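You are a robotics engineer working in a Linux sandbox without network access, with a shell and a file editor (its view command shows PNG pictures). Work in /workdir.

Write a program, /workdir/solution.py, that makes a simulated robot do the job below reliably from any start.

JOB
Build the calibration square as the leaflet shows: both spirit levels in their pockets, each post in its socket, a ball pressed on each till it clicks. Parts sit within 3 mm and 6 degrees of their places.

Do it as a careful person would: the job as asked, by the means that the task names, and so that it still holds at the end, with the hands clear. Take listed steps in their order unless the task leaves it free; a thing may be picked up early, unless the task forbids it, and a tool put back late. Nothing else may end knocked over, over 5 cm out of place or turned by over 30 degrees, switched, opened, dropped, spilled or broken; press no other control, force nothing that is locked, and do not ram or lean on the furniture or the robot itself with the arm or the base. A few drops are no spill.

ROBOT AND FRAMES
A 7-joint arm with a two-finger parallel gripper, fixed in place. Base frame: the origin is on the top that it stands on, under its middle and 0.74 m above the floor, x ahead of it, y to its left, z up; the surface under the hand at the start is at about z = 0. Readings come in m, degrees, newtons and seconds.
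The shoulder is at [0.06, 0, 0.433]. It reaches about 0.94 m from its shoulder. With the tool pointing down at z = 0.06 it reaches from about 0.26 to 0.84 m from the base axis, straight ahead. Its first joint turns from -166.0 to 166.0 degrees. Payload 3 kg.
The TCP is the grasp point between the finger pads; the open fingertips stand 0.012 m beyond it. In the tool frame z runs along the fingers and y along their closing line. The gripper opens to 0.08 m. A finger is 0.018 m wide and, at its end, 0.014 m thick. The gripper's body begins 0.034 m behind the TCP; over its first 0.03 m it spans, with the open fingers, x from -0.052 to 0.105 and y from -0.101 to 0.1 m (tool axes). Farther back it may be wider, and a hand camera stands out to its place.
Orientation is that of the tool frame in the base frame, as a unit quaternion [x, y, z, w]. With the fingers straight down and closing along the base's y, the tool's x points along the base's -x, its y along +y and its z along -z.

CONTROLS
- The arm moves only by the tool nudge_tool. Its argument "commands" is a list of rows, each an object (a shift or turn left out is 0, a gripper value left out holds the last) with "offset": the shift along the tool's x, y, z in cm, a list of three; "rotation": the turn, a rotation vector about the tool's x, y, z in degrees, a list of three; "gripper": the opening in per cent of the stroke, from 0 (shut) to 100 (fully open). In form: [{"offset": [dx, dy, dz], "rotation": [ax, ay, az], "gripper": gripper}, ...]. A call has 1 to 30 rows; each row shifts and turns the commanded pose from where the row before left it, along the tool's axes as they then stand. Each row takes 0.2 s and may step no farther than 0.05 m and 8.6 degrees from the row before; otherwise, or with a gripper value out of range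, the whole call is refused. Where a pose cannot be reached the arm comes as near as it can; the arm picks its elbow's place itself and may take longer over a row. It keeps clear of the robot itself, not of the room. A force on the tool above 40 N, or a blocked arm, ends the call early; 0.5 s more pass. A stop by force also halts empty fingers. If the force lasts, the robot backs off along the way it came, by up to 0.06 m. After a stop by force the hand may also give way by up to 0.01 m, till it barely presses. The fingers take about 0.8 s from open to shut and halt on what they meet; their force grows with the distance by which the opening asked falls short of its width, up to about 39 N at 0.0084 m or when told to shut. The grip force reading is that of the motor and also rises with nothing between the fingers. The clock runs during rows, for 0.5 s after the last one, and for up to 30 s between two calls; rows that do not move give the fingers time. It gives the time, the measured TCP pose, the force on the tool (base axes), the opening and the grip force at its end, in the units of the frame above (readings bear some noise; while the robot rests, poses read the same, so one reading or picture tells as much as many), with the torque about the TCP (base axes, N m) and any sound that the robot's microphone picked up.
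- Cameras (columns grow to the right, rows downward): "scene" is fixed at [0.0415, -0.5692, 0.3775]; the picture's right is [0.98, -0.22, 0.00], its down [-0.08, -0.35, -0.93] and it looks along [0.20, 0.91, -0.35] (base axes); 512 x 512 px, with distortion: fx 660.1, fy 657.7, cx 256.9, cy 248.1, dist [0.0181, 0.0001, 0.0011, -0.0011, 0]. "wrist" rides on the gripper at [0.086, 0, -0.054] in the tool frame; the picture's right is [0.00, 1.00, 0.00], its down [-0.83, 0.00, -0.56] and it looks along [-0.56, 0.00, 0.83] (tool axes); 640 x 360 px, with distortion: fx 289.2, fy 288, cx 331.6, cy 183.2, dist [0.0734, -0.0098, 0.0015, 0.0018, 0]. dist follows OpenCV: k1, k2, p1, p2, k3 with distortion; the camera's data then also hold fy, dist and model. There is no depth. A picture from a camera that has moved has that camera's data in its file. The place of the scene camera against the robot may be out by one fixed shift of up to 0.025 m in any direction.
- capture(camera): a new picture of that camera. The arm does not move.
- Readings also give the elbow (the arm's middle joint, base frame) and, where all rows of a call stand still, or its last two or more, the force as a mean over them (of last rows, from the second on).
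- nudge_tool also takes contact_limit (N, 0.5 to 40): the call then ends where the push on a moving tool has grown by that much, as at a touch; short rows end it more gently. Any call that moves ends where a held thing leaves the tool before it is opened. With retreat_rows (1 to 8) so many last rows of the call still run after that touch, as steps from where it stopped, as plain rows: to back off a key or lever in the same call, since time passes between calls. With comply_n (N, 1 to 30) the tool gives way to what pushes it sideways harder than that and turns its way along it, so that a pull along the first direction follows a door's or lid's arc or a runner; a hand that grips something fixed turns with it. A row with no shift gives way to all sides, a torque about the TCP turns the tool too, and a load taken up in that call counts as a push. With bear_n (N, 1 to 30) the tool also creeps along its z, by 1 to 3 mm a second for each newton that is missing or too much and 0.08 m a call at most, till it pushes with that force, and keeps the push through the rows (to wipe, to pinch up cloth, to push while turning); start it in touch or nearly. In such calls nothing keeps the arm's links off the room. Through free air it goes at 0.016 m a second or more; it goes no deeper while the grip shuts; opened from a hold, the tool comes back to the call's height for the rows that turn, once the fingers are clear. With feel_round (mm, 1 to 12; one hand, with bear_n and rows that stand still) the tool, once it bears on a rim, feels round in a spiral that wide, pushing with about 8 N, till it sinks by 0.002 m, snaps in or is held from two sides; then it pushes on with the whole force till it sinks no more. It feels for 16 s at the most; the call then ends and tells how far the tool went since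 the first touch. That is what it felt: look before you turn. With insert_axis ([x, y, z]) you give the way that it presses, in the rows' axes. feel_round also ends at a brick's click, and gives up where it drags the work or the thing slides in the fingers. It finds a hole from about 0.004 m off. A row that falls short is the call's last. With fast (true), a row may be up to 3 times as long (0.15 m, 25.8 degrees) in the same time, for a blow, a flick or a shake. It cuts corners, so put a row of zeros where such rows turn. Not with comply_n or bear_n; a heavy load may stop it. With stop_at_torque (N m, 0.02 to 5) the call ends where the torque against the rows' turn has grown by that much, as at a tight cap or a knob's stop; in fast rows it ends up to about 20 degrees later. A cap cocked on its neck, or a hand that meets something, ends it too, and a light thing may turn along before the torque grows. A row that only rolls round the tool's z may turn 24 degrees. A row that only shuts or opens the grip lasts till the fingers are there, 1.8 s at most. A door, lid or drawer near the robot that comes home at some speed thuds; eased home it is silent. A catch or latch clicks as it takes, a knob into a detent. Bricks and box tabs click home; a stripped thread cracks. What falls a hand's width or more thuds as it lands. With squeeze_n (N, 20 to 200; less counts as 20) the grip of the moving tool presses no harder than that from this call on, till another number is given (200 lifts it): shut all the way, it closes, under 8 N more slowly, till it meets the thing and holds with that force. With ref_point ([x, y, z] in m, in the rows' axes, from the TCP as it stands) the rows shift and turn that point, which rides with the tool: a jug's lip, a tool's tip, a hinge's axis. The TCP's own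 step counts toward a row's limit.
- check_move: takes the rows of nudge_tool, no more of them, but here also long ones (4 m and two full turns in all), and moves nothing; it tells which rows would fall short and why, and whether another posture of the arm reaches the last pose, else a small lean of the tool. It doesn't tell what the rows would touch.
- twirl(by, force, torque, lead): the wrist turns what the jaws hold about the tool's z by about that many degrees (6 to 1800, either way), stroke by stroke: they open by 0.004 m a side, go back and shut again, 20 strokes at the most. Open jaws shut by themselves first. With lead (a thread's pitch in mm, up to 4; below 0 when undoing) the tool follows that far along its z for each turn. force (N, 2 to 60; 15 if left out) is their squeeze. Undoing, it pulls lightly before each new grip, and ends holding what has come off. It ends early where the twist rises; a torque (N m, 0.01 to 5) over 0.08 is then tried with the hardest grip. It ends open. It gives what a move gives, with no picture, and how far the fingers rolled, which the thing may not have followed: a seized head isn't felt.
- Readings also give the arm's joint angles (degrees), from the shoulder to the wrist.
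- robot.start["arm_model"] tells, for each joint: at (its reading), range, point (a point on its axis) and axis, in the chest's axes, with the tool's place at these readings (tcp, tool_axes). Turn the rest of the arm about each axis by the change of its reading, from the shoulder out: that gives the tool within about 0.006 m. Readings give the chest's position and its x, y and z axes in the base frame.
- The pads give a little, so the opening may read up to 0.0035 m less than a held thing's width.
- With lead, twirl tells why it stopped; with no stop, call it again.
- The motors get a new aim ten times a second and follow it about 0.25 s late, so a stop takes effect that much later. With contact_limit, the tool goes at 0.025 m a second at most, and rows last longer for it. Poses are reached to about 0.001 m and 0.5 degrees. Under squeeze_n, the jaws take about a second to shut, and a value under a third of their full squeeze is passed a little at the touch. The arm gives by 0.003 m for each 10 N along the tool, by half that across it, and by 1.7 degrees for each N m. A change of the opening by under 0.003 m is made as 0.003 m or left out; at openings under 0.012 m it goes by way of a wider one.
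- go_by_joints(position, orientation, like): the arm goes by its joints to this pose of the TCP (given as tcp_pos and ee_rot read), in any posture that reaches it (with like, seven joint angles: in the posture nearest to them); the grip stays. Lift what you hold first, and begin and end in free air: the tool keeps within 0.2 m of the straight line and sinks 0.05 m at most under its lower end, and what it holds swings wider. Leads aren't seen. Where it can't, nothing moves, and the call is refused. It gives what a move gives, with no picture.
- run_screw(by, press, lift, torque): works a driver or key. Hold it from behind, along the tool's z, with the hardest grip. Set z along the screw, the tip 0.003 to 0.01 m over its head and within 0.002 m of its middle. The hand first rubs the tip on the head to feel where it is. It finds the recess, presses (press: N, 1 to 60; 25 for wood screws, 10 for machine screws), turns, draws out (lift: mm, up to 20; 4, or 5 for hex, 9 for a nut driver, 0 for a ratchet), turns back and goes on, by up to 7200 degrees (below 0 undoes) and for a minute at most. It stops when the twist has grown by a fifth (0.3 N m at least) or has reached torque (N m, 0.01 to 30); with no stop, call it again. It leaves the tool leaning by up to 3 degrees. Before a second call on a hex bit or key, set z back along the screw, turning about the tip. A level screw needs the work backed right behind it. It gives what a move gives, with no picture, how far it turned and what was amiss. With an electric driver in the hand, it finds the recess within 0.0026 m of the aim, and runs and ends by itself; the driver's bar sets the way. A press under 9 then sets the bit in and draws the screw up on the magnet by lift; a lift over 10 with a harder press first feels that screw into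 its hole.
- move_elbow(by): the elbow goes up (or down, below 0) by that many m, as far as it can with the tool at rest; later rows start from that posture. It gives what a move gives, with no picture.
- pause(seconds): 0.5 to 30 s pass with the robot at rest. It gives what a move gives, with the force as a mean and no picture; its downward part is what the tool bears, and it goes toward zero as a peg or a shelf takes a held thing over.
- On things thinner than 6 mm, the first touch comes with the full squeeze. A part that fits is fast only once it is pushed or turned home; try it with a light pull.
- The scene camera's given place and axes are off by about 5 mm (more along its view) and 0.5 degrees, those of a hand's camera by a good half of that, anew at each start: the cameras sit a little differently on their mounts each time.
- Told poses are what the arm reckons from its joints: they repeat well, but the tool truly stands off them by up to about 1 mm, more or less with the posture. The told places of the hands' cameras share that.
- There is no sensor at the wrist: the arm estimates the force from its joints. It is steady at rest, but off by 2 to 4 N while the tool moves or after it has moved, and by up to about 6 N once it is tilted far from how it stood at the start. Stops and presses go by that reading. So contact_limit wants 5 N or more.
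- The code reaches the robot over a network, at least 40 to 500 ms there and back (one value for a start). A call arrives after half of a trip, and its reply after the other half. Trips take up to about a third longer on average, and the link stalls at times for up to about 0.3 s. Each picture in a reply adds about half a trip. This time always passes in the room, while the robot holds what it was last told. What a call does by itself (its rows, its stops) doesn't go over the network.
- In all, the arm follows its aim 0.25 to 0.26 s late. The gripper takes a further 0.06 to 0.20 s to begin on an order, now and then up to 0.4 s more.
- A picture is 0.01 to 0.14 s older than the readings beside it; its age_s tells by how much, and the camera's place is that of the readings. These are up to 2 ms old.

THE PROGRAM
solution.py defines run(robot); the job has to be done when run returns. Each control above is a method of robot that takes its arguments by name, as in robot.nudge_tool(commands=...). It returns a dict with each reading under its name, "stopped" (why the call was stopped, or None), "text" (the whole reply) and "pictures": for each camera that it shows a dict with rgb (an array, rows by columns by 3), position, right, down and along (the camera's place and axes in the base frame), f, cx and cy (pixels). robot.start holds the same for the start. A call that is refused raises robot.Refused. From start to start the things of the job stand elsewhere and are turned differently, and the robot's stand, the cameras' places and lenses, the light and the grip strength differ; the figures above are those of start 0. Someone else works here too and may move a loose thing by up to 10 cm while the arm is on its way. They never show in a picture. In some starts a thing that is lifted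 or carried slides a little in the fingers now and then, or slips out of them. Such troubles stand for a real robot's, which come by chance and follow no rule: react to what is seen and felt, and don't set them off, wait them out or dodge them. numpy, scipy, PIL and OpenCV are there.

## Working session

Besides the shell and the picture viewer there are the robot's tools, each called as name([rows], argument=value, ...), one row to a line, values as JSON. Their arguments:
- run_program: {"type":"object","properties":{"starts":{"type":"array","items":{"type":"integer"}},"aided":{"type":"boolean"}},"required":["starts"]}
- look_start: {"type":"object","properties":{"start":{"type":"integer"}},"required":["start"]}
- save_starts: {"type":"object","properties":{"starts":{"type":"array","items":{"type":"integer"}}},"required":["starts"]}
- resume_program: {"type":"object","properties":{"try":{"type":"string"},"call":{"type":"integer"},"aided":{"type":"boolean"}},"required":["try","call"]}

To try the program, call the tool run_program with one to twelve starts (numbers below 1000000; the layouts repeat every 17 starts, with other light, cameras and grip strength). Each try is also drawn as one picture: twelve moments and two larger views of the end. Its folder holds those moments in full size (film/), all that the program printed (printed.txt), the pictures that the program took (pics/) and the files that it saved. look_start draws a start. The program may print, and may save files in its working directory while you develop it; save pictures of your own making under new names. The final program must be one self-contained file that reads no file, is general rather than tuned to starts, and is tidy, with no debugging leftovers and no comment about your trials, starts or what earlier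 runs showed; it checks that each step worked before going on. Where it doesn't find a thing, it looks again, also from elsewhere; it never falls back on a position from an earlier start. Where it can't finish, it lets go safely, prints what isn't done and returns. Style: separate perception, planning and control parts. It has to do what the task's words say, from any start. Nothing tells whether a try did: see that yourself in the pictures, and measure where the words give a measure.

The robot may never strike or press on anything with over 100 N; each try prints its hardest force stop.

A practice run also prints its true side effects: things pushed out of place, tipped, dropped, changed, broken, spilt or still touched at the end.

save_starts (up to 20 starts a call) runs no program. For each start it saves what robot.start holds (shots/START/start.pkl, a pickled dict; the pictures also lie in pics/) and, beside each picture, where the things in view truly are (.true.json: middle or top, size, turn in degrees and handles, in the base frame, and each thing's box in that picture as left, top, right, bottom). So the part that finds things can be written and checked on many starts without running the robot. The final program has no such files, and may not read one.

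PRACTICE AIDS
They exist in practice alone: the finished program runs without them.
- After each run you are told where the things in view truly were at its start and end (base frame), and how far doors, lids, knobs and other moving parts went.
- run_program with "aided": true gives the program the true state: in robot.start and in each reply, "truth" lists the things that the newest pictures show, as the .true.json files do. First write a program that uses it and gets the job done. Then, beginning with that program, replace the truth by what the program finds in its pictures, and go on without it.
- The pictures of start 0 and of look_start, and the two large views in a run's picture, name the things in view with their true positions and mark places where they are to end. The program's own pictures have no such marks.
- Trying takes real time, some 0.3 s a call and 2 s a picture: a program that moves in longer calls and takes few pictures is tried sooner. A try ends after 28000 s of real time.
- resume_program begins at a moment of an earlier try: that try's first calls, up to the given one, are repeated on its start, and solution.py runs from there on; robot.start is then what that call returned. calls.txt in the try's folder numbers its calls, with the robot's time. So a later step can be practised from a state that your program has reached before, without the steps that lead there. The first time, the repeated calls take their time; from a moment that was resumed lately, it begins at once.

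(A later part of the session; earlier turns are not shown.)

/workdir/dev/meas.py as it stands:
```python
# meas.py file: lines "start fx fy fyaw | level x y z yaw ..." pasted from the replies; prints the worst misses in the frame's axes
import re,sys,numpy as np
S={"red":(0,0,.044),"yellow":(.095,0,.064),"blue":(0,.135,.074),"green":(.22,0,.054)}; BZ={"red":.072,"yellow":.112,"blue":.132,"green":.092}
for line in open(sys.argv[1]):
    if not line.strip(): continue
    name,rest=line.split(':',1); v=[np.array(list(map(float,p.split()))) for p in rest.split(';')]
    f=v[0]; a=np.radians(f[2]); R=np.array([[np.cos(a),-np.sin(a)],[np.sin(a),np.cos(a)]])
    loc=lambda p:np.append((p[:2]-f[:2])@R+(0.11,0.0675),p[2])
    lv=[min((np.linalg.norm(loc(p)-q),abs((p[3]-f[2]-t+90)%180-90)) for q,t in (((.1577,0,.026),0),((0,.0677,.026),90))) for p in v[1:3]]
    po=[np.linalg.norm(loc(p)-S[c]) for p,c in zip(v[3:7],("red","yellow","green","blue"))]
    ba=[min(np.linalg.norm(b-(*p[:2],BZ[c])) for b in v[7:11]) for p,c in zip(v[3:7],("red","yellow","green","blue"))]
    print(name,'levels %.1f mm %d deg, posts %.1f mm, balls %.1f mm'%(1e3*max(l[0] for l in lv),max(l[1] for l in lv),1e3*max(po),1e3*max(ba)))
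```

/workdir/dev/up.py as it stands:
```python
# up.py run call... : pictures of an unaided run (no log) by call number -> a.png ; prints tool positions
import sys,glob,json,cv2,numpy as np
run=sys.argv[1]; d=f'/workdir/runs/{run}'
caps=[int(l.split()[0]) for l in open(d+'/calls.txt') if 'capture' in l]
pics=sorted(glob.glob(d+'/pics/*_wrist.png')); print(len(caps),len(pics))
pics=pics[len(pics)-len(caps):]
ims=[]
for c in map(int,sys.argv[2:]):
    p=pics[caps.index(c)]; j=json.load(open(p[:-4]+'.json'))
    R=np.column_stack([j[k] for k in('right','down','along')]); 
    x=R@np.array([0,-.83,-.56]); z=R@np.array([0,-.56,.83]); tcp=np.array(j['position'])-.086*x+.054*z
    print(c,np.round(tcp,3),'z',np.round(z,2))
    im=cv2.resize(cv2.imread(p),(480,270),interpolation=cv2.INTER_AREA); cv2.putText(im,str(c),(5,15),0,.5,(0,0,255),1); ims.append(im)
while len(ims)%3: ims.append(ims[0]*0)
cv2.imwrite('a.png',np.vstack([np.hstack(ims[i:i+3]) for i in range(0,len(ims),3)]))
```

run_program(starts=[224,225,226,227,228,229,230,231,232,233,234,235])

```text
start 224: the program ran to its end; ended at 522 s after 389 calls; force stops 0; side effects: none; picture: runs/036_start224/film.png
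truly, at the start (base frame, m): calibration frame middle [0.102, -0.267, 0.016], turned -163.0 degrees; spirit level middle [0.062, -0.704, 0.008], turned -143.0 degrees; spirit level middle [0.159, -0.63, 0.008], turned -110.0 degrees; red post middle [0.287, -0.028, 0.032], turned -122.0 degrees; yellow post middle [0.34, 0.057, 0.052], turned -122.0 degrees; green post middle [0.261, -0.07, 0.042], turned -122.0 degrees; blue post middle [0.314, 0.015, 0.062], turned -122.0 degrees; marker ball middle [0.322, -0.268, 0.01], turned 86.0 degrees; marker ball middle [0.245, -0.645, 0.01], turned -118.0 degrees; marker ball middle [0.251, -0.719, 0.01], turned -177.0 degrees; marker ball middle [0.375, -0.359, 0.01], turned -33.0 degrees; ball board middle [0.3, -0.61, 0.009], turned -90.0 degrees; leaflet middle [0.53, -0.289, 0.133], turned -88.0 degrees
truly, at the end (base frame, m): calibration frame middle [0.102, -0.267, 0.016], turned -163.0 degrees; spirit level middle [0.207, -0.234, 0.026], turned -72.0 degrees; spirit level middle [0.036, -0.217, 0.026], turned -162.0 degrees; red post middle [0.187, -0.17, 0.044], turned -90.0 degrees; yellow post middle [0.096, -0.198, 0.064], turned 150.0 degrees; green post middle [-0.023, -0.235, 0.054], turned 138.0 degrees; blue post middle [0.227, -0.299, 0.074], turned 179.0 degrees; marker ball middle [0.187, -0.17, 0.072], turned 58.0 degrees; marker ball middle [-0.023, -0.235, 0.092], turned 34.0 degrees; marker ball middle [0.096, -0.198, 0.112], turned -69.0 degrees; marker ball middle [0.227, -0.299, 0.132], turned -1.0 degrees; ball board middle [0.3, -0.61, 0.009], turned -90.0 degrees; leaflet middle [0.53, -0.289, 0.133], turned -88.0 degrees
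At the level in the long arm: the spirit level is no longer where it was.

start 225: the program ran to its end; ended at 510 s after 378 calls; force stops 0; side effects: none; picture: runs/036_start225/film.png
truly, at the start (base frame, m): calibration frame middle [0.49, 0.286, 0.016], turned -105.0 degrees; spirit level middle [0.04, 0.327, 0.008], turned -44.0 degrees; spirit level middle [0.148, 0.306, 0.008], turned -172.0 degrees; red post middle [0.784, 0.273, 0.032], turned 148.0 degrees; yellow post middle [0.869, 0.22, 0.052], turned 148.0 degrees; green post middle [0.742, 0.299, 0.042], turned 148.0 degrees; blue post middle [0.827, 0.247, 0.062], turned 148.0 degrees; marker ball middle [0.297, 0.331, 0.01], turned 163.0 degrees; marker ball middle [0.283, 0.28, 0.01], turned 74.0 degrees; marker ball middle [0.117, 0.267, 0.01], turned 34.0 degrees; marker ball middle [0.271, 0.209, 0.01], turned -23.0 degrees; ball board middle [0.19, 0.15, 0.009], turned 180.0 degrees
truly, at the end (base frame, m): calibration frame middle [0.49, 0.286, 0.016], turned -105.0 degrees; spirit level middle [0.412, 0.258, 0.026], turned -105.0 degrees; spirit level middle [0.52, 0.391, 0.026], turned -15.0 degrees; red post middle [0.454, 0.41, 0.044], turned 17.0 degrees; yellow post middle [0.429, 0.318, 0.064], turned 12.0 degrees; green post middle [0.396, 0.198, 0.054], turned 42.0 degrees; blue post middle [0.584, 0.374, 0.074], turned -18.0 degrees; marker ball middle [0.454, 0.41, 0.072], turned 18.0 degrees; marker ball middle [0.396, 0.198, 0.092], turned 178.0 degrees; marker ball middle [0.584, 0.374, 0.132], turned -71.0 degrees; marker ball middle [0.429, 0.318, 0.112], turned 21.0 degrees; leaflet middle [0.59, -0.053, 0.133], turned 168.0 degrees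; ball board middle [0.19, 0.15, 0.009], turned 180.0 degrees
At the level in the long arm: the spirit level is no longer where it was.

start 226: the program ran to its end; ended at 625 s after 450 calls; force stops 0; side effects: none; picture: runs/036_start226/film.png
truly, at the start (base frame, m): calibration frame middle [0.532, -0.18, 0.016], turned 98.0 degrees; spirit level middle [0.233, -0.23, 0.008], turned 38.0 degrees; spirit level middle [0.242, -0.117, 0.008], turned -135.0 degrees; red post middle [0.774, -0.187, 0.032], turned -155.0 degrees; yellow post middle [0.865, -0.145, 0.052], turned -155.0 degrees; green post middle [0.729, -0.208, 0.042], turned -155.0 degrees; blue post middle [0.82, -0.166, 0.062], turned -155.0 degrees; marker ball middle [0.103, -0.27, 0.01], turned 119.0 degrees; marker ball middle [0.183, -0.237, 0.01], turned -121.0 degrees; marker ball middle [0.363, -0.375, 0.009], turned -140.0 degrees; marker ball middle [0.133, -0.371, 0.01], turned -12.0 degrees; post board middle [0.797, -0.177, 0.01], turned -155.0 degrees; leaflet middle [0.52, -0.486, 0.133], turned 179.0 degrees; ball board middle [0.283, -0.324, 0.009], turned -175.0 degrees
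truly, at the end (base frame, m): calibration frame middle [0.532, -0.18, 0.016], turned 98.0 degrees; spirit level middle [0.592, -0.124, 0.026], turned -82.0 degrees; spirit level middle [0.546, -0.289, 0.026], turned -172.0 degrees; red post middle [0.613, -0.28, 0.044], turned -73.0 degrees; yellow post middle [0.6, -0.186, 0.064], turned -10.0 degrees; green post middle [0.583, -0.062, 0.054], turned 50.0 degrees; blue post middle [0.48, -0.299, 0.074], turned 0.0 degrees; marker ball middle [0.583, -0.062, 0.092], turned 112.0 degrees; marker ball middle [0.6, -0.186, 0.112], turned -52.0 degrees; marker ball middle [0.48, -0.299, 0.132], turned -156.0 degrees; marker ball middle [0.613, -0.28, 0.072], turned 112.0 degrees; post board middle [0.797, -0.176, 0.01], turned -155.0 degrees

start 227: the program ran to its end; ended at 894 s after 532 calls; force stops 0; side effects: none; picture: runs/036_start227/film.png
truly, at the start (base frame, m): calibration frame middle [0.501, 0.084, 0.016], turned -133.0 degrees; spirit level middle [0.163, -0.189, 0.008], turned 147.0 degrees; spirit level middle [0.291, 0.005, 0.008], turned -91.0 degrees; red post middle [0.675, 0.308, 0.032], turned -159.0 degrees; yellow post middle [0.768, 0.344, 0.052], turned -159.0 degrees; green post middle [0.628, 0.29, 0.042], turned -159.0 degrees; blue post middle [0.722, 0.326, 0.062], turned -159.0 degrees; marker ball middle [0.243, -0.231, 0.01], turned 24.0 degrees; marker ball middle [0.201, -0.148, 0.01], turned 49.0 degrees; marker ball middle [0.29, 0.05, 0.01], turned -61.0 degrees; marker ball middle [0.388, -0.098, 0.022], turned -158.0 degrees
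truly, at the end (base frame, m): calibration frame middle [0.501, 0.084, 0.016], turned -133.0 degrees; spirit level middle [0.419, 0.095, 0.026], turned -133.0 degrees; spirit level middle [0.577, 0.164, 0.026], turned -43.0 degrees; red post middle [0.527, 0.21, 0.044], turned 51.0 degrees; yellow post middle [0.462, 0.141, 0.064], turned 6.0 degrees; green post middle [0.377, 0.049, 0.054], turned 5.0 degrees; blue post middle [0.626, 0.118, 0.074], turned 159.0 degrees; marker ball middle [0.527, 0.21, 0.072], turned -34.0 degrees; marker ball middle [0.626, 0.118, 0.132], turned -164.0 degrees; marker ball middle [0.377, 0.049, 0.092], turned -44.0 degrees; marker ball middle [0.462, 0.141, 0.112], turned 129.0 degrees; leaflet middle [0.668, -0.059, 0.133], turned -138.0 degrees; ball board middle [0.341, -0.134, 0.009], turned -128.0 degrees; post board middle [0.698, 0.317, 0.01], turned -159.0 degrees
At the level in the short arm: the spirit level is no longer where it was.
At the ball on the red post: the ball did not go in.
At the ball on the blue post: the arm stopped on its way: the held thing left the tool; the commanded pose is now the measured one.
Backing off: the ball slipped out of the fingers.

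start 228: the program ran to its end; ended at 1017 s after 591 calls; force stops 1, the hardest at 68 N; side effects: none; picture: runs/036_start228/film.png
truly, at the start (base frame, m): calibration frame middle [0.533, 0.269, 0.016], turned -38.0 degrees; spirit level middle [0.441, 0.141, 0.008], turned 65.0 degrees; spirit level middle [0.257, -0.151, 0.008], turned 114.0 degrees; red post middle [0.713, 0.384, 0.032], turned -119.0 degrees; yellow post middle [0.762, 0.472, 0.052], turned -119.0 degrees; green post middle [0.689, 0.341, 0.042], turned -119.0 degrees; blue post middle [0.738, 0.428, 0.062], turned -119.0 degrees; marker ball middle [0.429, -0.056, 0.01], turned 114.0 degrees; marker ball middle [0.534, -0.015, 0.01], turned -132.0 degrees; marker ball middle [0.429, 0.082, 0.01], turned -102.0 degrees; marker ball middle [0.342, 0.16, 0.01], turned 38.0 degrees
truly, at the end (base frame, m): calibration frame middle [0.533, 0.269, 0.016], turned -38.0 degrees; spirit level middle [0.53, 0.186, 0.026], turned -38.0 degrees; spirit level middle [0.446, 0.337, 0.026], turned -128.0 degrees; red post middle [0.405, 0.284, 0.044], turned 68.0 degrees; yellow post middle [0.48, 0.225, 0.064], turned 35.0 degrees; green post middle [0.579, 0.149, 0.054], turned 39.0 degrees; blue post middle [0.487, 0.39, 0.074], turned 70.0 degrees; marker ball middle [0.487, 0.39, 0.132], turned -20.0 degrees; marker ball middle [0.48, 0.225, 0.112], turned -110.0 degrees; marker ball middle [0.405, 0.284, 0.072], turned 160.0 degrees; marker ball middle [0.579, 0.149, 0.092], turned -14.0 degrees
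At the ball on the yellow post: the fingers did not shut on the ball.
At the ball on the blue post: the ball did not go in.
At the ball on the blue post: the ball did not go in.
At the ball on the blue post: the ball is turned otherwise than it seemed.

start 229: the program ran to its end; ended at 480 s after 377 calls; force stops 0; side effects: none; picture: runs/036_start229/film.png
truly, at the start (base frame, m): calibration frame middle [0.473, -0.202, 0.016], turned 101.0 degrees; spirit level middle [0.774, -0.258, 0.008], turned -10.0 degrees; spirit level middle [0.824, -0.342, 0.008], turned 156.0 degrees; red post middle [0.246, -0.21, 0.032], turned -22.0 degrees; yellow post middle [0.153, -0.173, 0.052], turned -22.0 degrees; green post middle [0.292, -0.228, 0.042], turned -22.0 degrees; blue post middle [0.199, -0.191, 0.062], turned -22.0 degrees; marker ball middle [0.827, -0.275, 0.01], turned -106.0 degrees; marker ball middle [0.822, -0.162, 0.01], turned -101.0 degrees; marker ball middle [0.702, -0.051, 0.01], turned 124.0 degrees; marker ball middle [0.707, -0.094, 0.022], turned -121.0 degrees; post board middle [0.223, -0.2, 0.01], turned -22.0 degrees
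truly, at the end (base frame, m): calibration frame middle [0.473, -0.202, 0.016], turned 101.0 degrees; spirit level middle [0.53, -0.142, 0.026], turned 102.0 degrees; spirit level middle [0.494, -0.31, 0.026], turned 11.0 degrees; red post middle [0.561, -0.297, 0.044], turned 3.0 degrees; yellow post middle [0.542, -0.204, 0.064], turned 80.0 degrees; green post middle [0.518, -0.081, 0.054], turned -176.0 degrees; blue post middle [0.428, -0.323, 0.074], turned 3.0 degrees; marker ball middle [0.428, -0.323, 0.132], turned 10.0 degrees; marker ball middle [0.518, -0.081, 0.092], turned 106.0 degrees; marker ball middle [0.561, -0.297, 0.072], turned -45.0 degrees; marker ball middle [0.542, -0.204, 0.112], turned -95.0 degrees; leaflet middle [0.453, 0.154, 0.133], turned -3.0 degrees; post board middle [0.222, -0.201, 0.01], turned -22.0 degrees; ball board middle [0.76, -0.1, 0.009], turned 0.0 degrees

start 230: the program ran to its end; ended at 656 s after 374 calls; force stops 0; side effects: none; picture: runs/036_start230/film.png
truly, at the start (base frame, m): calibration frame middle [0.479, 0.268, 0.016], turned 115.0 degrees; spirit level middle [0.432, -0.149, 0.008], turned 67.0 degrees; spirit level middle [0.371, 0.112, 0.008], turned 48.0 degrees; red post middle [0.642, 0.417, 0.032], turned -167.0 degrees; yellow post middle [0.739, 0.439, 0.052], turned -167.0 degrees; green post middle [0.593, 0.405, 0.042], turned -167.0 degrees; blue post middle [0.691, 0.428, 0.062], turned -167.0 degrees; marker ball middle [0.255, -0.084, 0.01], turned 5.0 degrees; marker ball middle [0.582, 0.063, 0.01], turned 117.0 degrees; marker ball middle [0.276, -0.035, 0.01], turned -66.0 degrees; marker ball middle [0.395, 0.025, 0.01], turned 147.0 degrees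; ball board middle [0.382, -0.043, 0.009], turned -135.0 degrees; leaflet middle [0.716, 0.012, 0.133], turned -135.0 degrees
truly, at the end (base frame, m): calibration frame middle [0.479, 0.268, 0.016], turned 115.0 degrees; spirit level middle [0.525, 0.168, 0.026], turned -155.0 degrees; spirit level middle [0.519, 0.34, 0.026], turned -65.0 degrees; red post middle [0.587, 0.197, 0.044], turned -8.0 degrees; yellow post middle [0.546, 0.283, 0.064], turned 11.0 degrees; green post middle [0.493, 0.396, 0.054], turned 102.0 degrees; blue post middle [0.464, 0.14, 0.074], turned 6.0 degrees; marker ball middle [0.546, 0.283, 0.112], turned 94.0 degrees; marker ball middle [0.464, 0.14, 0.132], turned -173.0 degrees; marker ball middle [0.493, 0.396, 0.092], turned -12.0 degrees; marker ball middle [0.587, 0.197, 0.072], turned 127.0 degrees

start 231: the program ran to its end; ended at 534 s after 393 calls; force stops 0; side effects: none; picture: runs/036_start231/film.png
truly, at the start (base frame, m): calibration frame middle [0.588, 0.111, 0.016], turned -92.0 degrees; spirit level middle [0.289, -0.074, 0.008], turned -76.0 degrees; spirit level middle [0.233, 0.196, 0.008], turned 19.0 degrees; red post middle [0.8, 0.128, 0.032], turned 175.0 degrees; yellow post middle [0.899, 0.12, 0.052], turned 175.0 degrees; green post middle [0.75, 0.132, 0.042], turned 175.0 degrees; blue post middle [0.85, 0.124, 0.062], turned 175.0 degrees; marker ball middle [0.372, 0.008, 0.01], turned 151.0 degrees; marker ball middle [0.41, -0.047, 0.01], turned -23.0 degrees; marker ball middle [0.214, 0.067, 0.01], turned 126.0 degrees; marker ball middle [0.349, 0.092, 0.01], turned 58.0 degrees
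truly, at the end (base frame, m): calibration frame middle [0.588, 0.111, 0.016], turned -92.0 degrees; spirit level middle [0.592, 0.221, 0.026], turned 177.0 degrees; spirit level middle [0.519, 0.066, 0.026], turned -93.0 degrees; red post middle [0.525, 0.223, 0.044], turned 66.0 degrees; yellow post middle [0.521, 0.129, 0.064], turned -5.0 degrees; green post middle [0.516, 0.004, 0.054], turned 21.0 degrees; blue post middle [0.66, 0.219, 0.074], turned 7.0 degrees; marker ball middle [0.525, 0.223, 0.072], turned -122.0 degrees; marker ball middle [0.516, 0.004, 0.092], turned 34.0 degrees; marker ball middle [0.66, 0.219, 0.132], turned 109.0 degrees; marker ball middle [0.521, 0.129, 0.112], turned 40.0 degrees; post board middle [0.824, 0.125, 0.01], turned 175.0 degrees; ball board middle [0.24, 0.0, 0.009], turned 180.0 degrees; leaflet middle [0.567, -0.26, 0.133], turned -177.0 degrees

start 232: the program ran to its end; ended at 523 s after 368 calls; force stops 0; side effects: none; picture: runs/036_start232/film.png
truly, at the start (base frame, m): calibration frame middle [0.394, 0.061, 0.016], turned -165.0 degrees; spirit level middle [0.709, 0.282, 0.008], turned -115.0 degrees; spirit level middle [0.605, 0.083, 0.008], turned 90.0 degrees; red post middle [0.167, 0.262, 0.032], turned -14.0 degrees; yellow post middle [0.07, 0.285, 0.052], turned -14.0 degrees; green post middle [0.216, 0.25, 0.042], turned -14.0 degrees; blue post middle [0.119, 0.273, 0.062], turned -14.0 degrees; marker ball middle [0.798, 0.12, 0.01], turned 48.0 degrees; marker ball middle [0.627, 0.421, 0.022], turned 63.0 degrees; marker ball middle [0.639, 0.166, 0.01], turned 75.0 degrees; marker ball middle [0.688, 0.352, 0.01], turned 172.0 degrees
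truly, at the end (base frame, m): calibration frame middle [0.394, 0.061, 0.016], turned -165.0 degrees; spirit level middle [0.33, 0.115, 0.026], turned -165.0 degrees; spirit level middle [0.5, 0.088, 0.026], turned -75.0 degrees; red post middle [0.483, 0.154, 0.044], turned -28.0 degrees; yellow post middle [0.392, 0.13, 0.064], turned -104.0 degrees; green post middle [0.27, 0.099, 0.054], turned -46.0 degrees; blue post middle [0.517, 0.023, 0.074], turned -88.0 degrees; marker ball middle [0.392, 0.13, 0.112], turned 3.0 degrees; marker ball middle [0.517, 0.023, 0.132], turned -42.0 degrees; marker ball middle [0.27, 0.099, 0.092], turned 75.0 degrees; marker ball middle [0.483, 0.154, 0.072], turned -113.0 degrees; leaflet middle [0.354, 0.516, 0.133], turned 13.0 degrees; post board middle [0.143, 0.268, 0.01], turned -14.0 degrees

start 233: the program ran to its end; ended at 657 s after 369 calls; force stops 1, the hardest at 40 N; side effects: none; picture: runs/036_start233/film.png
truly, at the start (base frame, m): calibration frame middle [0.388, 0.15, 0.016], turned -20.0 degrees; spirit level middle [0.391, 0.354, 0.008], turned 22.0 degrees; spirit level middle [0.452, 0.309, 0.008], turned -11.0 degrees; red post middle [0.196, 0.382, 0.032], turned 3.0 degrees; yellow post middle [0.096, 0.376, 0.052], turned 3.0 degrees; green post middle [0.246, 0.385, 0.042], turned 3.0 degrees; blue post middle [0.146, 0.379, 0.062], turned 3.0 degrees; marker ball middle [0.728, 0.39, 0.01], turned -168.0 degrees; marker ball middle [0.635, 0.128, 0.01], turned 148.0 degrees; marker ball middle [0.519, 0.335, 0.01], turned 94.0 degrees; marker ball middle [0.661, 0.362, 0.01], turned 77.0 degrees; ball board middle [0.66, 0.3, 0.009], turned 0.0 degrees
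truly, at the end (base frame, m): calibration frame middle [0.388, 0.15, 0.016], turned -20.0 degrees; spirit level middle [0.285, 0.188, 0.026], turned -110.0 degrees; spirit level middle [0.41, 0.07, 0.026], turned 159.0 degrees; red post middle [0.261, 0.124, 0.044], turned 73.0 degrees; yellow post middle [0.351, 0.091, 0.064], turned -144.0 degrees; green post middle [0.468, 0.049, 0.054], turned -180.0 degrees; blue post middle [0.308, 0.251, 0.074], turned -138.0 degrees; marker ball middle [0.308, 0.251, 0.132], turned 52.0 degrees; marker ball middle [0.261, 0.124, 0.072], turned 145.0 degrees; marker ball middle [0.351, 0.091, 0.112], turned 38.0 degrees; marker ball middle [0.468, 0.049, 0.092], turned -4.0 degrees
At the ball on the red post: the ball is no longer where it was.

start 234: the program ran to its end; ended at 634 s after 447 calls; force stops 0; side effects: none; picture: runs/036_start234/film.png
truly, at the start (base frame, m): calibration frame middle [0.104, 0.514, 0.016], turned 25.0 degrees; spirit level middle [0.375, 0.501, 0.008], turned 127.0 degrees; spirit level middle [0.352, 0.163, 0.008], turned -52.0 degrees; red post middle [0.223, 0.739, 0.032], turned -50.0 degrees; yellow post middle [0.16, 0.816, 0.052], turned -50.0 degrees; green post middle [0.255, 0.701, 0.042], turned -50.0 degrees; blue post middle [0.191, 0.778, 0.062], turned -50.0 degrees; marker ball middle [0.346, 0.196, 0.01], turned 114.0 degrees; marker ball middle [0.203, 0.244, 0.01], turned -40.0 degrees; marker ball middle [0.211, 0.102, 0.01], turned -180.0 degrees; marker ball middle [0.398, 0.173, 0.01], turned 152.0 degrees
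truly, at the end (base frame, m): calibration frame middle [0.104, 0.514, 0.016], turned 25.0 degrees; spirit level middle [0.176, 0.473, 0.026], turned 25.0 degrees; spirit level middle [0.004, 0.468, 0.026], turned 115.0 degrees; red post middle [0.032, 0.406, 0.044], turned 123.0 degrees; yellow post middle [0.119, 0.446, 0.064], turned 110.0 degrees; green post middle [0.232, 0.499, 0.054], turned -135.0 degrees; blue post middle [-0.025, 0.528, 0.074], turned 156.0 degrees; marker ball middle [-0.025, 0.528, 0.132], turned 59.0 degrees; marker ball middle [0.232, 0.499, 0.092], turned -89.0 degrees; marker ball middle [0.119, 0.446, 0.112], turned -168.0 degrees; marker ball middle [0.032, 0.406, 0.072], turned 58.0 degrees; leaflet middle [0.558, 0.507, 0.133], turned -91.0 degrees; post board middle [0.207, 0.759, 0.01], turned -51.0 degrees; ball board middle [0.3, 0.24, 0.009], turned -90.0 degrees
At the ball on the green post: the ball is turned otherwise than it seemed.

start 235: the program ran to its end; ended at 523 s after 391 calls; force stops 0; side effects: none; picture: runs/036_start235/film.png
truly, at the start (base frame, m): calibration frame middle [0.396, 0.281, 0.016], turned 8.0 degrees; spirit level middle [0.737, 0.454, 0.008], turned 139.0 degrees; spirit level middle [0.588, 0.452, 0.008], turned -136.0 degrees; red post middle [0.136, 0.327, 0.032], turned -11.0 degrees; yellow post middle [0.038, 0.346, 0.052], turned -11.0 degrees; green post middle [0.186, 0.318, 0.042], turned -11.0 degrees; blue post middle [0.087, 0.337, 0.062], turned -11.0 degrees; marker ball middle [0.683, 0.345, 0.01], turned 74.0 degrees; marker ball middle [0.617, 0.443, 0.01], turned 159.0 degrees; marker ball middle [0.738, 0.224, 0.01], turned 117.0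 degrees; marker ball middle [0.679, 0.134, 0.01], turned -115.0 degrees; leaflet middle [0.305, 0.525, 0.133], turned -3.0 degrees; post board middle [0.112, 0.332, 0.01], turned -11.0 degrees
truly, at the end (base frame, m): calibration frame middle [0.396, 0.281, 0.016], turned 8.0 degrees; spirit level middle [0.287, 0.267, 0.026], turned -82.0 degrees; spirit level middle [0.452, 0.22, 0.026], turned -173.0 degrees; red post middle [0.296, 0.2, 0.044], turned -2.0 degrees; yellow post middle [0.39, 0.212, 0.064], turned 161.0 degrees; green post middle [0.514, 0.228, 0.054], turned -17.0 degrees; blue post middle [0.278, 0.333, 0.074], turned 116.0 degrees; marker ball middle [0.39, 0.212, 0.112], turned -25.0 degrees; marker ball middle [0.278, 0.333, 0.132], turned 77.0 degrees; marker ball middle [0.296, 0.2, 0.072], turned 110.0 degrees; marker ball middle [0.514, 0.228, 0.092], turned 72.0 degrees; post board middle [0.112, 0.332, 0.01], turned -11.0 degrees; leaflet middle [0.305, 0.525, 0.133], turned -3.0 degrees; ball board middle [0.66, 0.3, 0.009], turned 0.0 degrees
At the ball on the blue post: the ball is no longer where it was.
```

```bash
cd /workdir/dev; cat > e036.txt <<'E'
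224: .102 -.267 -163; .207 -.234 .026 -72; .036 -.217 .026 -162; .187 -.17 .044; .096 -.198 .064; -.023 -.235 .054; .227 -.299 .074; .187 -.17 .072; -.023 -.235 .092; .096 -.198 .112; .227 -.299 .132
225: .49 .286 -105; .412 .258 .026 -105; .52 .391 .026 -15; .454 .41 .044; .429 .318 .064; .396 .198 .054; .584 .374 .074; .454 .41 .072; .396 .198 .092; .584 .374 .132; .429 .318 .112
226: .532 -.18 98; .592 -.124 .026 -82; .546 -.289 .026 -172; .613 -.28 .044; .6 -.186 .064; .583 -.062 .054; .48 -.299 .074; .583 -.062 .092; .6 -.186 .112; .48 -.299 .132; .613 -.28 .072
227: .501 .084 -133; .419 .095 .026 -133; .577 .164 .026 -43; .527 .21 .044; .462 .141 .064; .377 .049 .054; .626 .118 .074; .527 .21 .072; .626 .118 .132; .377 .049 .092; .462 .141 .112
228: .533 .269 -38; .53 .186 .026 -38; .446 .337 .026 -128; .405 .284 .044; .48 .225 .064; .579 .149 .054; .487 .39 .074; .487 .39 .132; .48 .225 .112; .405 .284 .072; .579 .149 .092
229: .473 -.202 101; .53 -.142 .026 102; .494 -.31 .026 11; .561 -.297 .044; .542 -.204 .064; .518 -.081 .054; .428 -.323 .074; .428 -.323 .132; .518 -.081 .092; .561 -.297 .072; .542 -.204 .112
230: .479 .268 115; .525 .168 .026 -155; .519 .34 .026 -65; .587 .197 .044; .546 .283 .064; .493 .396 .054; .464 .14 .074; .546 .283 .112; .464 .14 .132; .493 .396 .092; .587 .197 .072
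231: .588 .111 -92; .592 .221 .026 177; .519 .066 .026 -93; .525 .223 .044; .521 .129 .064; .516 .004 .054; .66 .219 .074; .525 .223 .072; .516 .004 .092; .66 .219 .132; .521 .129 .112
232: .394 .061 -165; .33 .115 .026 -165; .5 .088 .026 -75; .483 .154 .044; .392 .13 .064; .27 .099 .054; .517 .023 .074; .392 .13 .112; .517 .023 .132; .27 .099 .092; .483 .154 .072
233: .388 .15 -20; .285 .188 .026 -110; .41 .07 .026 159; .261 .124 .044; .351 .091 .064; .468 .049 .054; .308 .251 .074; .308 .251 .132; .261 .124 .072; .351 .091 .112; .468 .049 .092
234: .104 .514 25; .176 .473 .026 25; .004 .468 .026 115; .032 .406 .044; .119 .446 .064; .232 .499 .054; -.025 .528 .074; -.025 .528 .132; .232 .499 .092; .119 .446 .112; .032 .406 .072
235: .396 .281 8; .287 .267 .026 -82; .452 .22 .026 -173; .296 .2 .044; .39 .212 .064; .514 .228 .054; .278 .333 .074; .39 .212 .112; .278 .333 .132; .296 .2 .072; .514 .228 .092
E
python meas.py e036.txt; grep -v -E "^[0-9]+ [0-9.]+ s (capture|nudge_tool|go_by_joints|check_move)$" ../runs/036_start228/calls.txt ../runs/036_start233/calls.txt | head; awk '$1>=255' ../runs/036_start228/calls.txt | awk '{printf "%s:%.0f:%s ", $1, $2, substr($4,1,1)} END {print ""}'
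```

```text
224 levels 1.1 mm 1 deg, posts 0.6 mm, balls 0.0 mm
225 levels 1.8 mm 0 deg, posts 0.8 mm, balls 0.0 mm
226 levels 1.1 mm 0 deg, posts 1.2 mm, balls 0.0 mm
227 levels 0.9 mm 0 deg, posts 0.7 mm, balls 0.0 mm
228 levels 1.1 mm 0 deg, posts 1.3 mm, balls 0.0 mm
229 levels 0.3 mm 1 deg, posts 0.8 mm, balls 0.0 mm
230 levels 1.0 mm 0 deg, posts 0.7 mm, balls 0.0 mm
231 levels 0.3 mm 1 deg, posts 0.9 mm, balls 0.0 mm
232 levels 1.3 mm 0 deg, posts 1.5 mm, balls 0.0 mm
233 levels 0.4 mm 1 deg, posts 0.7 mm, balls 0.0 mm
234 levels 0.4 mm 0 deg, posts 1.0 mm, balls 0.0 mm
235 levels 1.1 mm 1 deg, posts 1.5 mm, balls 0.0 mm
255:442:n 256:443:n 257:444:n 258:447:n 259:451:n 260:451:c 261:454:n 262:458:g 263:462:g 264:462:c 265:463:c 266:467:n 267:467:c 268:470:n 269:470:c 270:472:n 271:474:n 272:475:c 273:476:g 274:478:g 275:479:g 276:480:g 277:482:g 278:483:g 279:483:c 280:484:c 281:486:n 282:486:c 283:488:n 284:488:c 285:492:n 286:493:n 287:494:n 288:495:n 289:497:n 290:501:n 291:502:c 292:504:n 293:507:g 294:510:g 295:511:c 296:511:c 297:516:n 298:516:c 299:519:n 300:519:c 301:521:n 302:522:n 303:526:n 304:528:g 305:529:n 306:530:c 307:532:g 308:533:c 309:535:g 310:535:c 311:537:g 312:537:c 313:543:n 314:545:g 315:547:g 316:547:c 317:548:c 318:552:n 319:553:c 320:555:n 321:556:c 322:558:n 323:560:n 324:560:c 325:562:g 326:563:g 327:565:g 328:566:g 329:567:g 330:568:g 331:569:c 332:569:c 333:571:n 334:572:c 335:574:n 336:574:c 337:577:n 338:578:n 339:579:n 340:580:n 341:582:n 342:587:n 343:587:c 344:615:n 345:618:g 346:622:g 347:622:c 348:623:c 349:627:n 350:628:c 351:630:n 352:631:c 353:632:n 354:635:n 355:635:c 356:639:g 357:641:g 358:642:g 359:644:g 360:645:g 361:646:g 362:648:g 363:650:g 364:651:g 365:653:g 366:654:g 367:655:c 368:655:c 369:657:n 370:657:c 371:659:n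 372:660:c 373:662:n 374:664:n 375:668:n 376:670:n 377:670:c 378:672:g 379:673:c 380:675:g 381:675:c 382:677:g 383:678:c 384:681:n 385:684:g 386:687:g 387:688:c 388:689:c 389:693:n 390:693:c 391:696:n 392:696:c 393:698:n 394:700:n 395:700:c 396:702:g 397:704:g 398:705:g 399:707:g 400:708:g 401:710:g 402:712:g 403:713:g 404:714:c 405:714:c 406:716:n 407:717:c 408:718:n 409:719:c 410:722:n 411:723:n 412:725:n 413:727:n 414:729:n 415:731:n 416:732:n 417:734:n 418:736:n 419:738:n 420:740:n 421:742:n 422:743:n 423:745:n 424:747:n 425:749:n 426:751:n 427:752:n 428:754:n 429:756:n 430:758:n 431:761:n 432:762:g 433:762:c 434:765:g 435:765:c 436:768:g 437:768:c 438:771:g 439:771:c 440:775:g 441:777:g 442:778:g 443:780:g 444:782:g 445:784:g 446:785:g 447:786:c 448:786:c 449:788:n 450:788:c 451:790:n 452:791:c 453:794:n 454:795:n 455:797:n 456:799:n 457:801:n 458:802:n 459:804:n 460:806:n 461:808:n 462:809:n 463:811:n 464:813:n 465:814:n 466:816:n 467:818:n 468:820:n 469:822:n 470:824:n 471:825:n 472:827:n 473:829:n 474:831:n 475:832:g 476:833:c 477:835:g 478:836:c 479:838:g 480:838:c 481:841:g 482:842:c 483:845:g 484:846:g 485:848:g 486:849:g 487:850:g 488:852:g 489:854:g 490:855:g 491:856:g 492:857:c 493:858:c 494:859:n 495:860:c 496:862:n 497:862:c 498:864:n 499:866:n 500:870:n 501:871:n 502:872:c 503:874:g 504:874:c 505:876:g 506:877:c 507:879:g 508:880:c 509:883:n 510:885:g 511:887:g 512:888:c 513:888:c 514:892:n 515:893:c 516:896:n 517:905:n 518:907:g 519:907:c 520:908:c 521:912:n 522:912:c 523:915:n 524:916:c 525:918:n 526:920:n 527:920:c 528:923:g 529:925:g 530:926:g 531:928:g 532:930:g 533:930:c 534:931:c 535:933:n 536:933:c 537:935:n 538:935:c 539:938:n 540:939:n 541:943:n 542:945:n 543:945:c 544:948:g 545:948:c 546:950:g 547:951:c 548:953:g 549:954:c 550:957:n 551:959:g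 552:962:g 553:962:c 554:963:c 555:968:n 556:968:c 557:971:n 558:971:c 559:972:n 560:975:n 561:975:c 562:977:g 563:978:g 564:979:g 565:981:g 566:982:g 567:982:c 568:983:c 569:985:n 570:985:c 571:987:n 572:988:c 573:991:n 574:992:n 575:994:n 576:994:n 577:996:n 578:997:n 579:998:n 580:999:n 581:1000:n 582:1005:n 583:1005:c 584:1007:n 585:1008:c 586:1012:g 587:1012:c 588:1014:g 589:1014:c 590:1016:g 591:1017:c 
```

View /workdir/runs/036_start228/film.png

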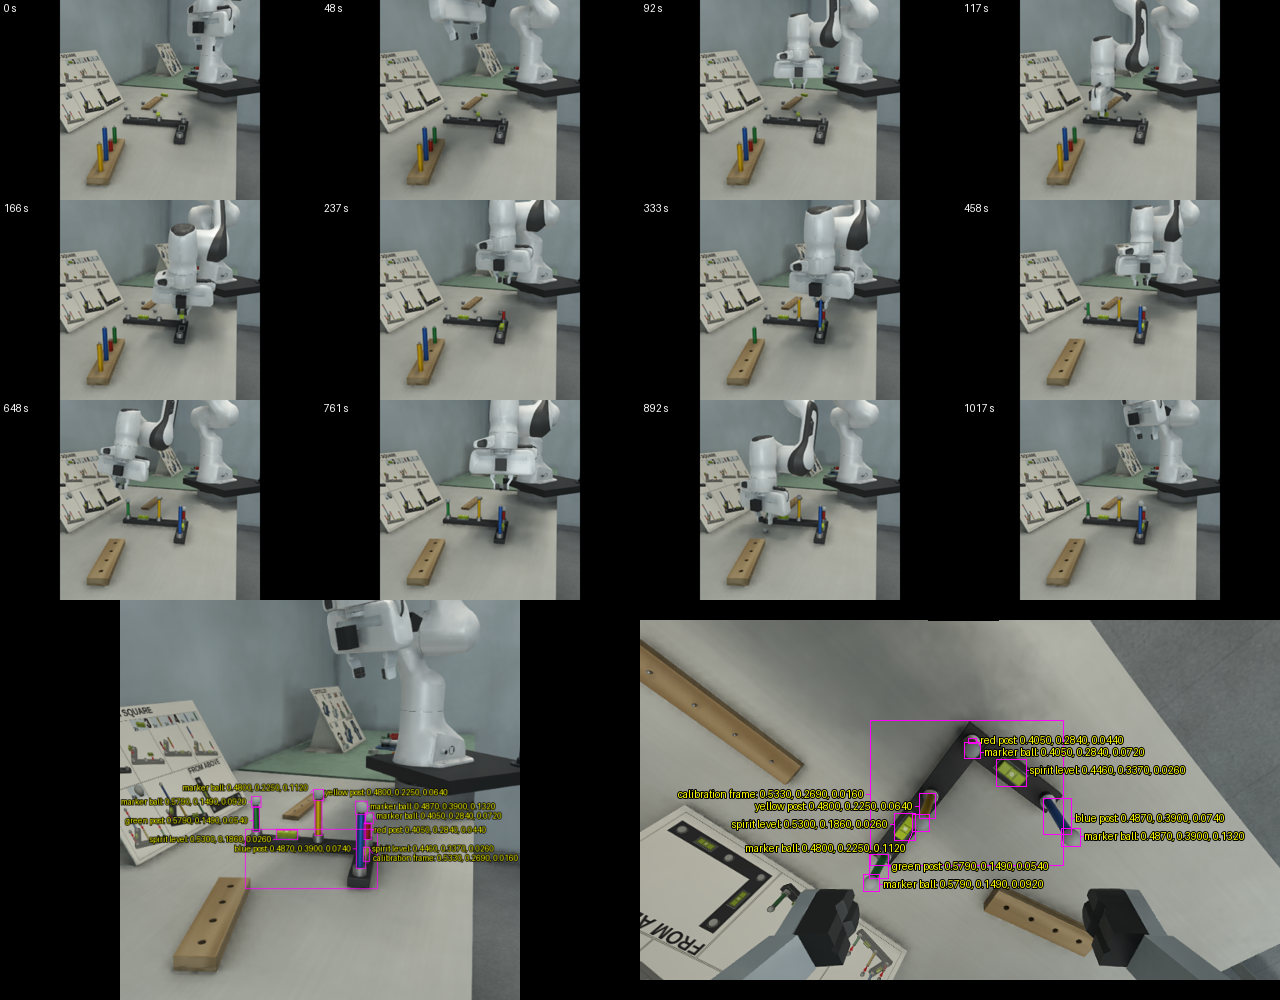

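```bash
cd /workdir/dev; python up.py 036_start228 295 298 300 306 308 310 316 319 321 324 387 390 392 395 408; awk '$1>=293 && $1<=306' ../runs/036_start228/calls.txt
```

```text
154 155
295 [ 0.428 -0.067  0.144] z [-0.    0.14 -0.99]
298 [ 0.429 -0.056  0.063] z [ 0.    0.13 -0.99]
300 [ 0.429 -0.051  0.027] z [ 0.    0.13 -0.99]
306 [ 0.43  -0.067  0.2  ] z [ 0.    0.13 -0.99]
308 [0.403 0.082 0.22 ] z [-0.2   0.   -0.98]
310 [0.402 0.183 0.34 ] z [-0.2   0.   -0.98]
316 [ 0.533 -0.014  0.132] z [ 0. -0. -1.]
319 [ 0.533 -0.013  0.049] z [ 0. -0. -1.]
321 [ 0.534 -0.015  0.015] z [ 0. -0. -1.]
324 [ 0.533 -0.016  0.062] z [-0.01 -0.   -1.  ]
387 [0.574 0.3   0.132] z [-0.14 -0.   -0.99]
390 [0.562 0.301 0.051] z [-0.15  0.   -0.99]
392 [0.557 0.301 0.015] z [-0.14 -0.   -0.99]
395 [0.565 0.301 0.062] z [-0.14 -0.   -0.99]
293 507.0 s go_by_joints
294 510.2 s go_by_joints
295 510.6 s capture
296 511.3 s check_move
297 515.5 s nudge_tool
298 515.9 s capture
299 518.6 s nudge_tool
300 519.0 s capture
301 520.9 s nudge_tool
302 522.3 s nudge_tool
303 526.2 s nudge_tool
304 527.5 s go_by_joints
305 529.2 s nudge_tool
306 529.6 s captureTraceback (most recent call last):
  File "/workdir/dev/up.py", line 9, in <module>
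    p=pics[caps.index(c)]; j=json.load(open(p[:-4]+'.json'))
           ~~~~~~~~~~^^^
ValueError: 408 is not in list
```

View /workdir/dev/a.png

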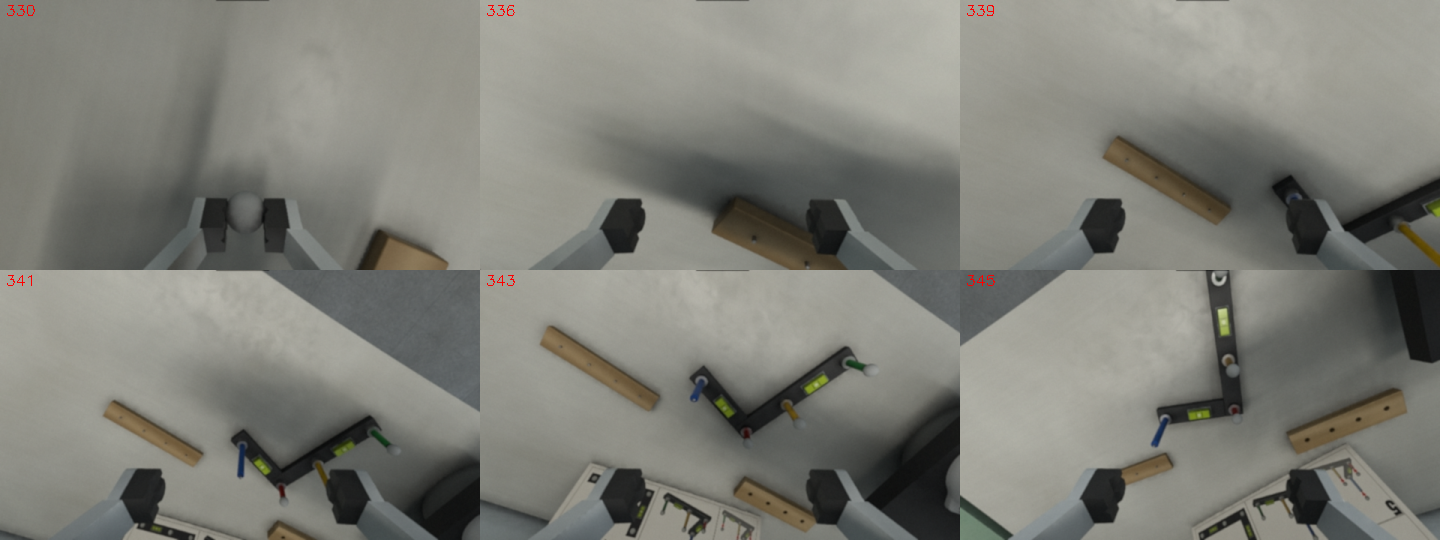

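```bash
cd /workdir/dev; python up.py 036_start228 295 298 300 306 308 310 347 350 352 355 372 377 387 390 392 395 407 409 | tail -12
```

```text
347 [ 0.392 -0.058  0.133] z [ 0.09 -0.09 -0.99]
350 [ 0.398 -0.067  0.052] z [ 0.09 -0.1  -0.99]
352 [ 0.402 -0.07   0.016] z [ 0.1  -0.1  -0.99]
355 [ 0.397 -0.066  0.062] z [ 0.09 -0.09 -0.99]
372 [0.562 0.303 0.025] z [ 0.15 -0.   -0.99]
377 [0.546 0.304 0.133] z [ 0.15 -0.   -0.99]
387 [0.574 0.3   0.132] z [-0.14 -0.   -0.99]
390 [0.562 0.301 0.051] z [-0.15  0.   -0.99]
392 [0.557 0.301 0.015] z [-0.14 -0.   -0.99]
395 [0.565 0.301 0.062] z [-0.14 -0.   -0.99]
407 [0.485 0.388 0.169] z [ 0.09  0.12 -0.99]
409 [0.487 0.391 0.152] z [ 0.08  0.11 -0.99]
```

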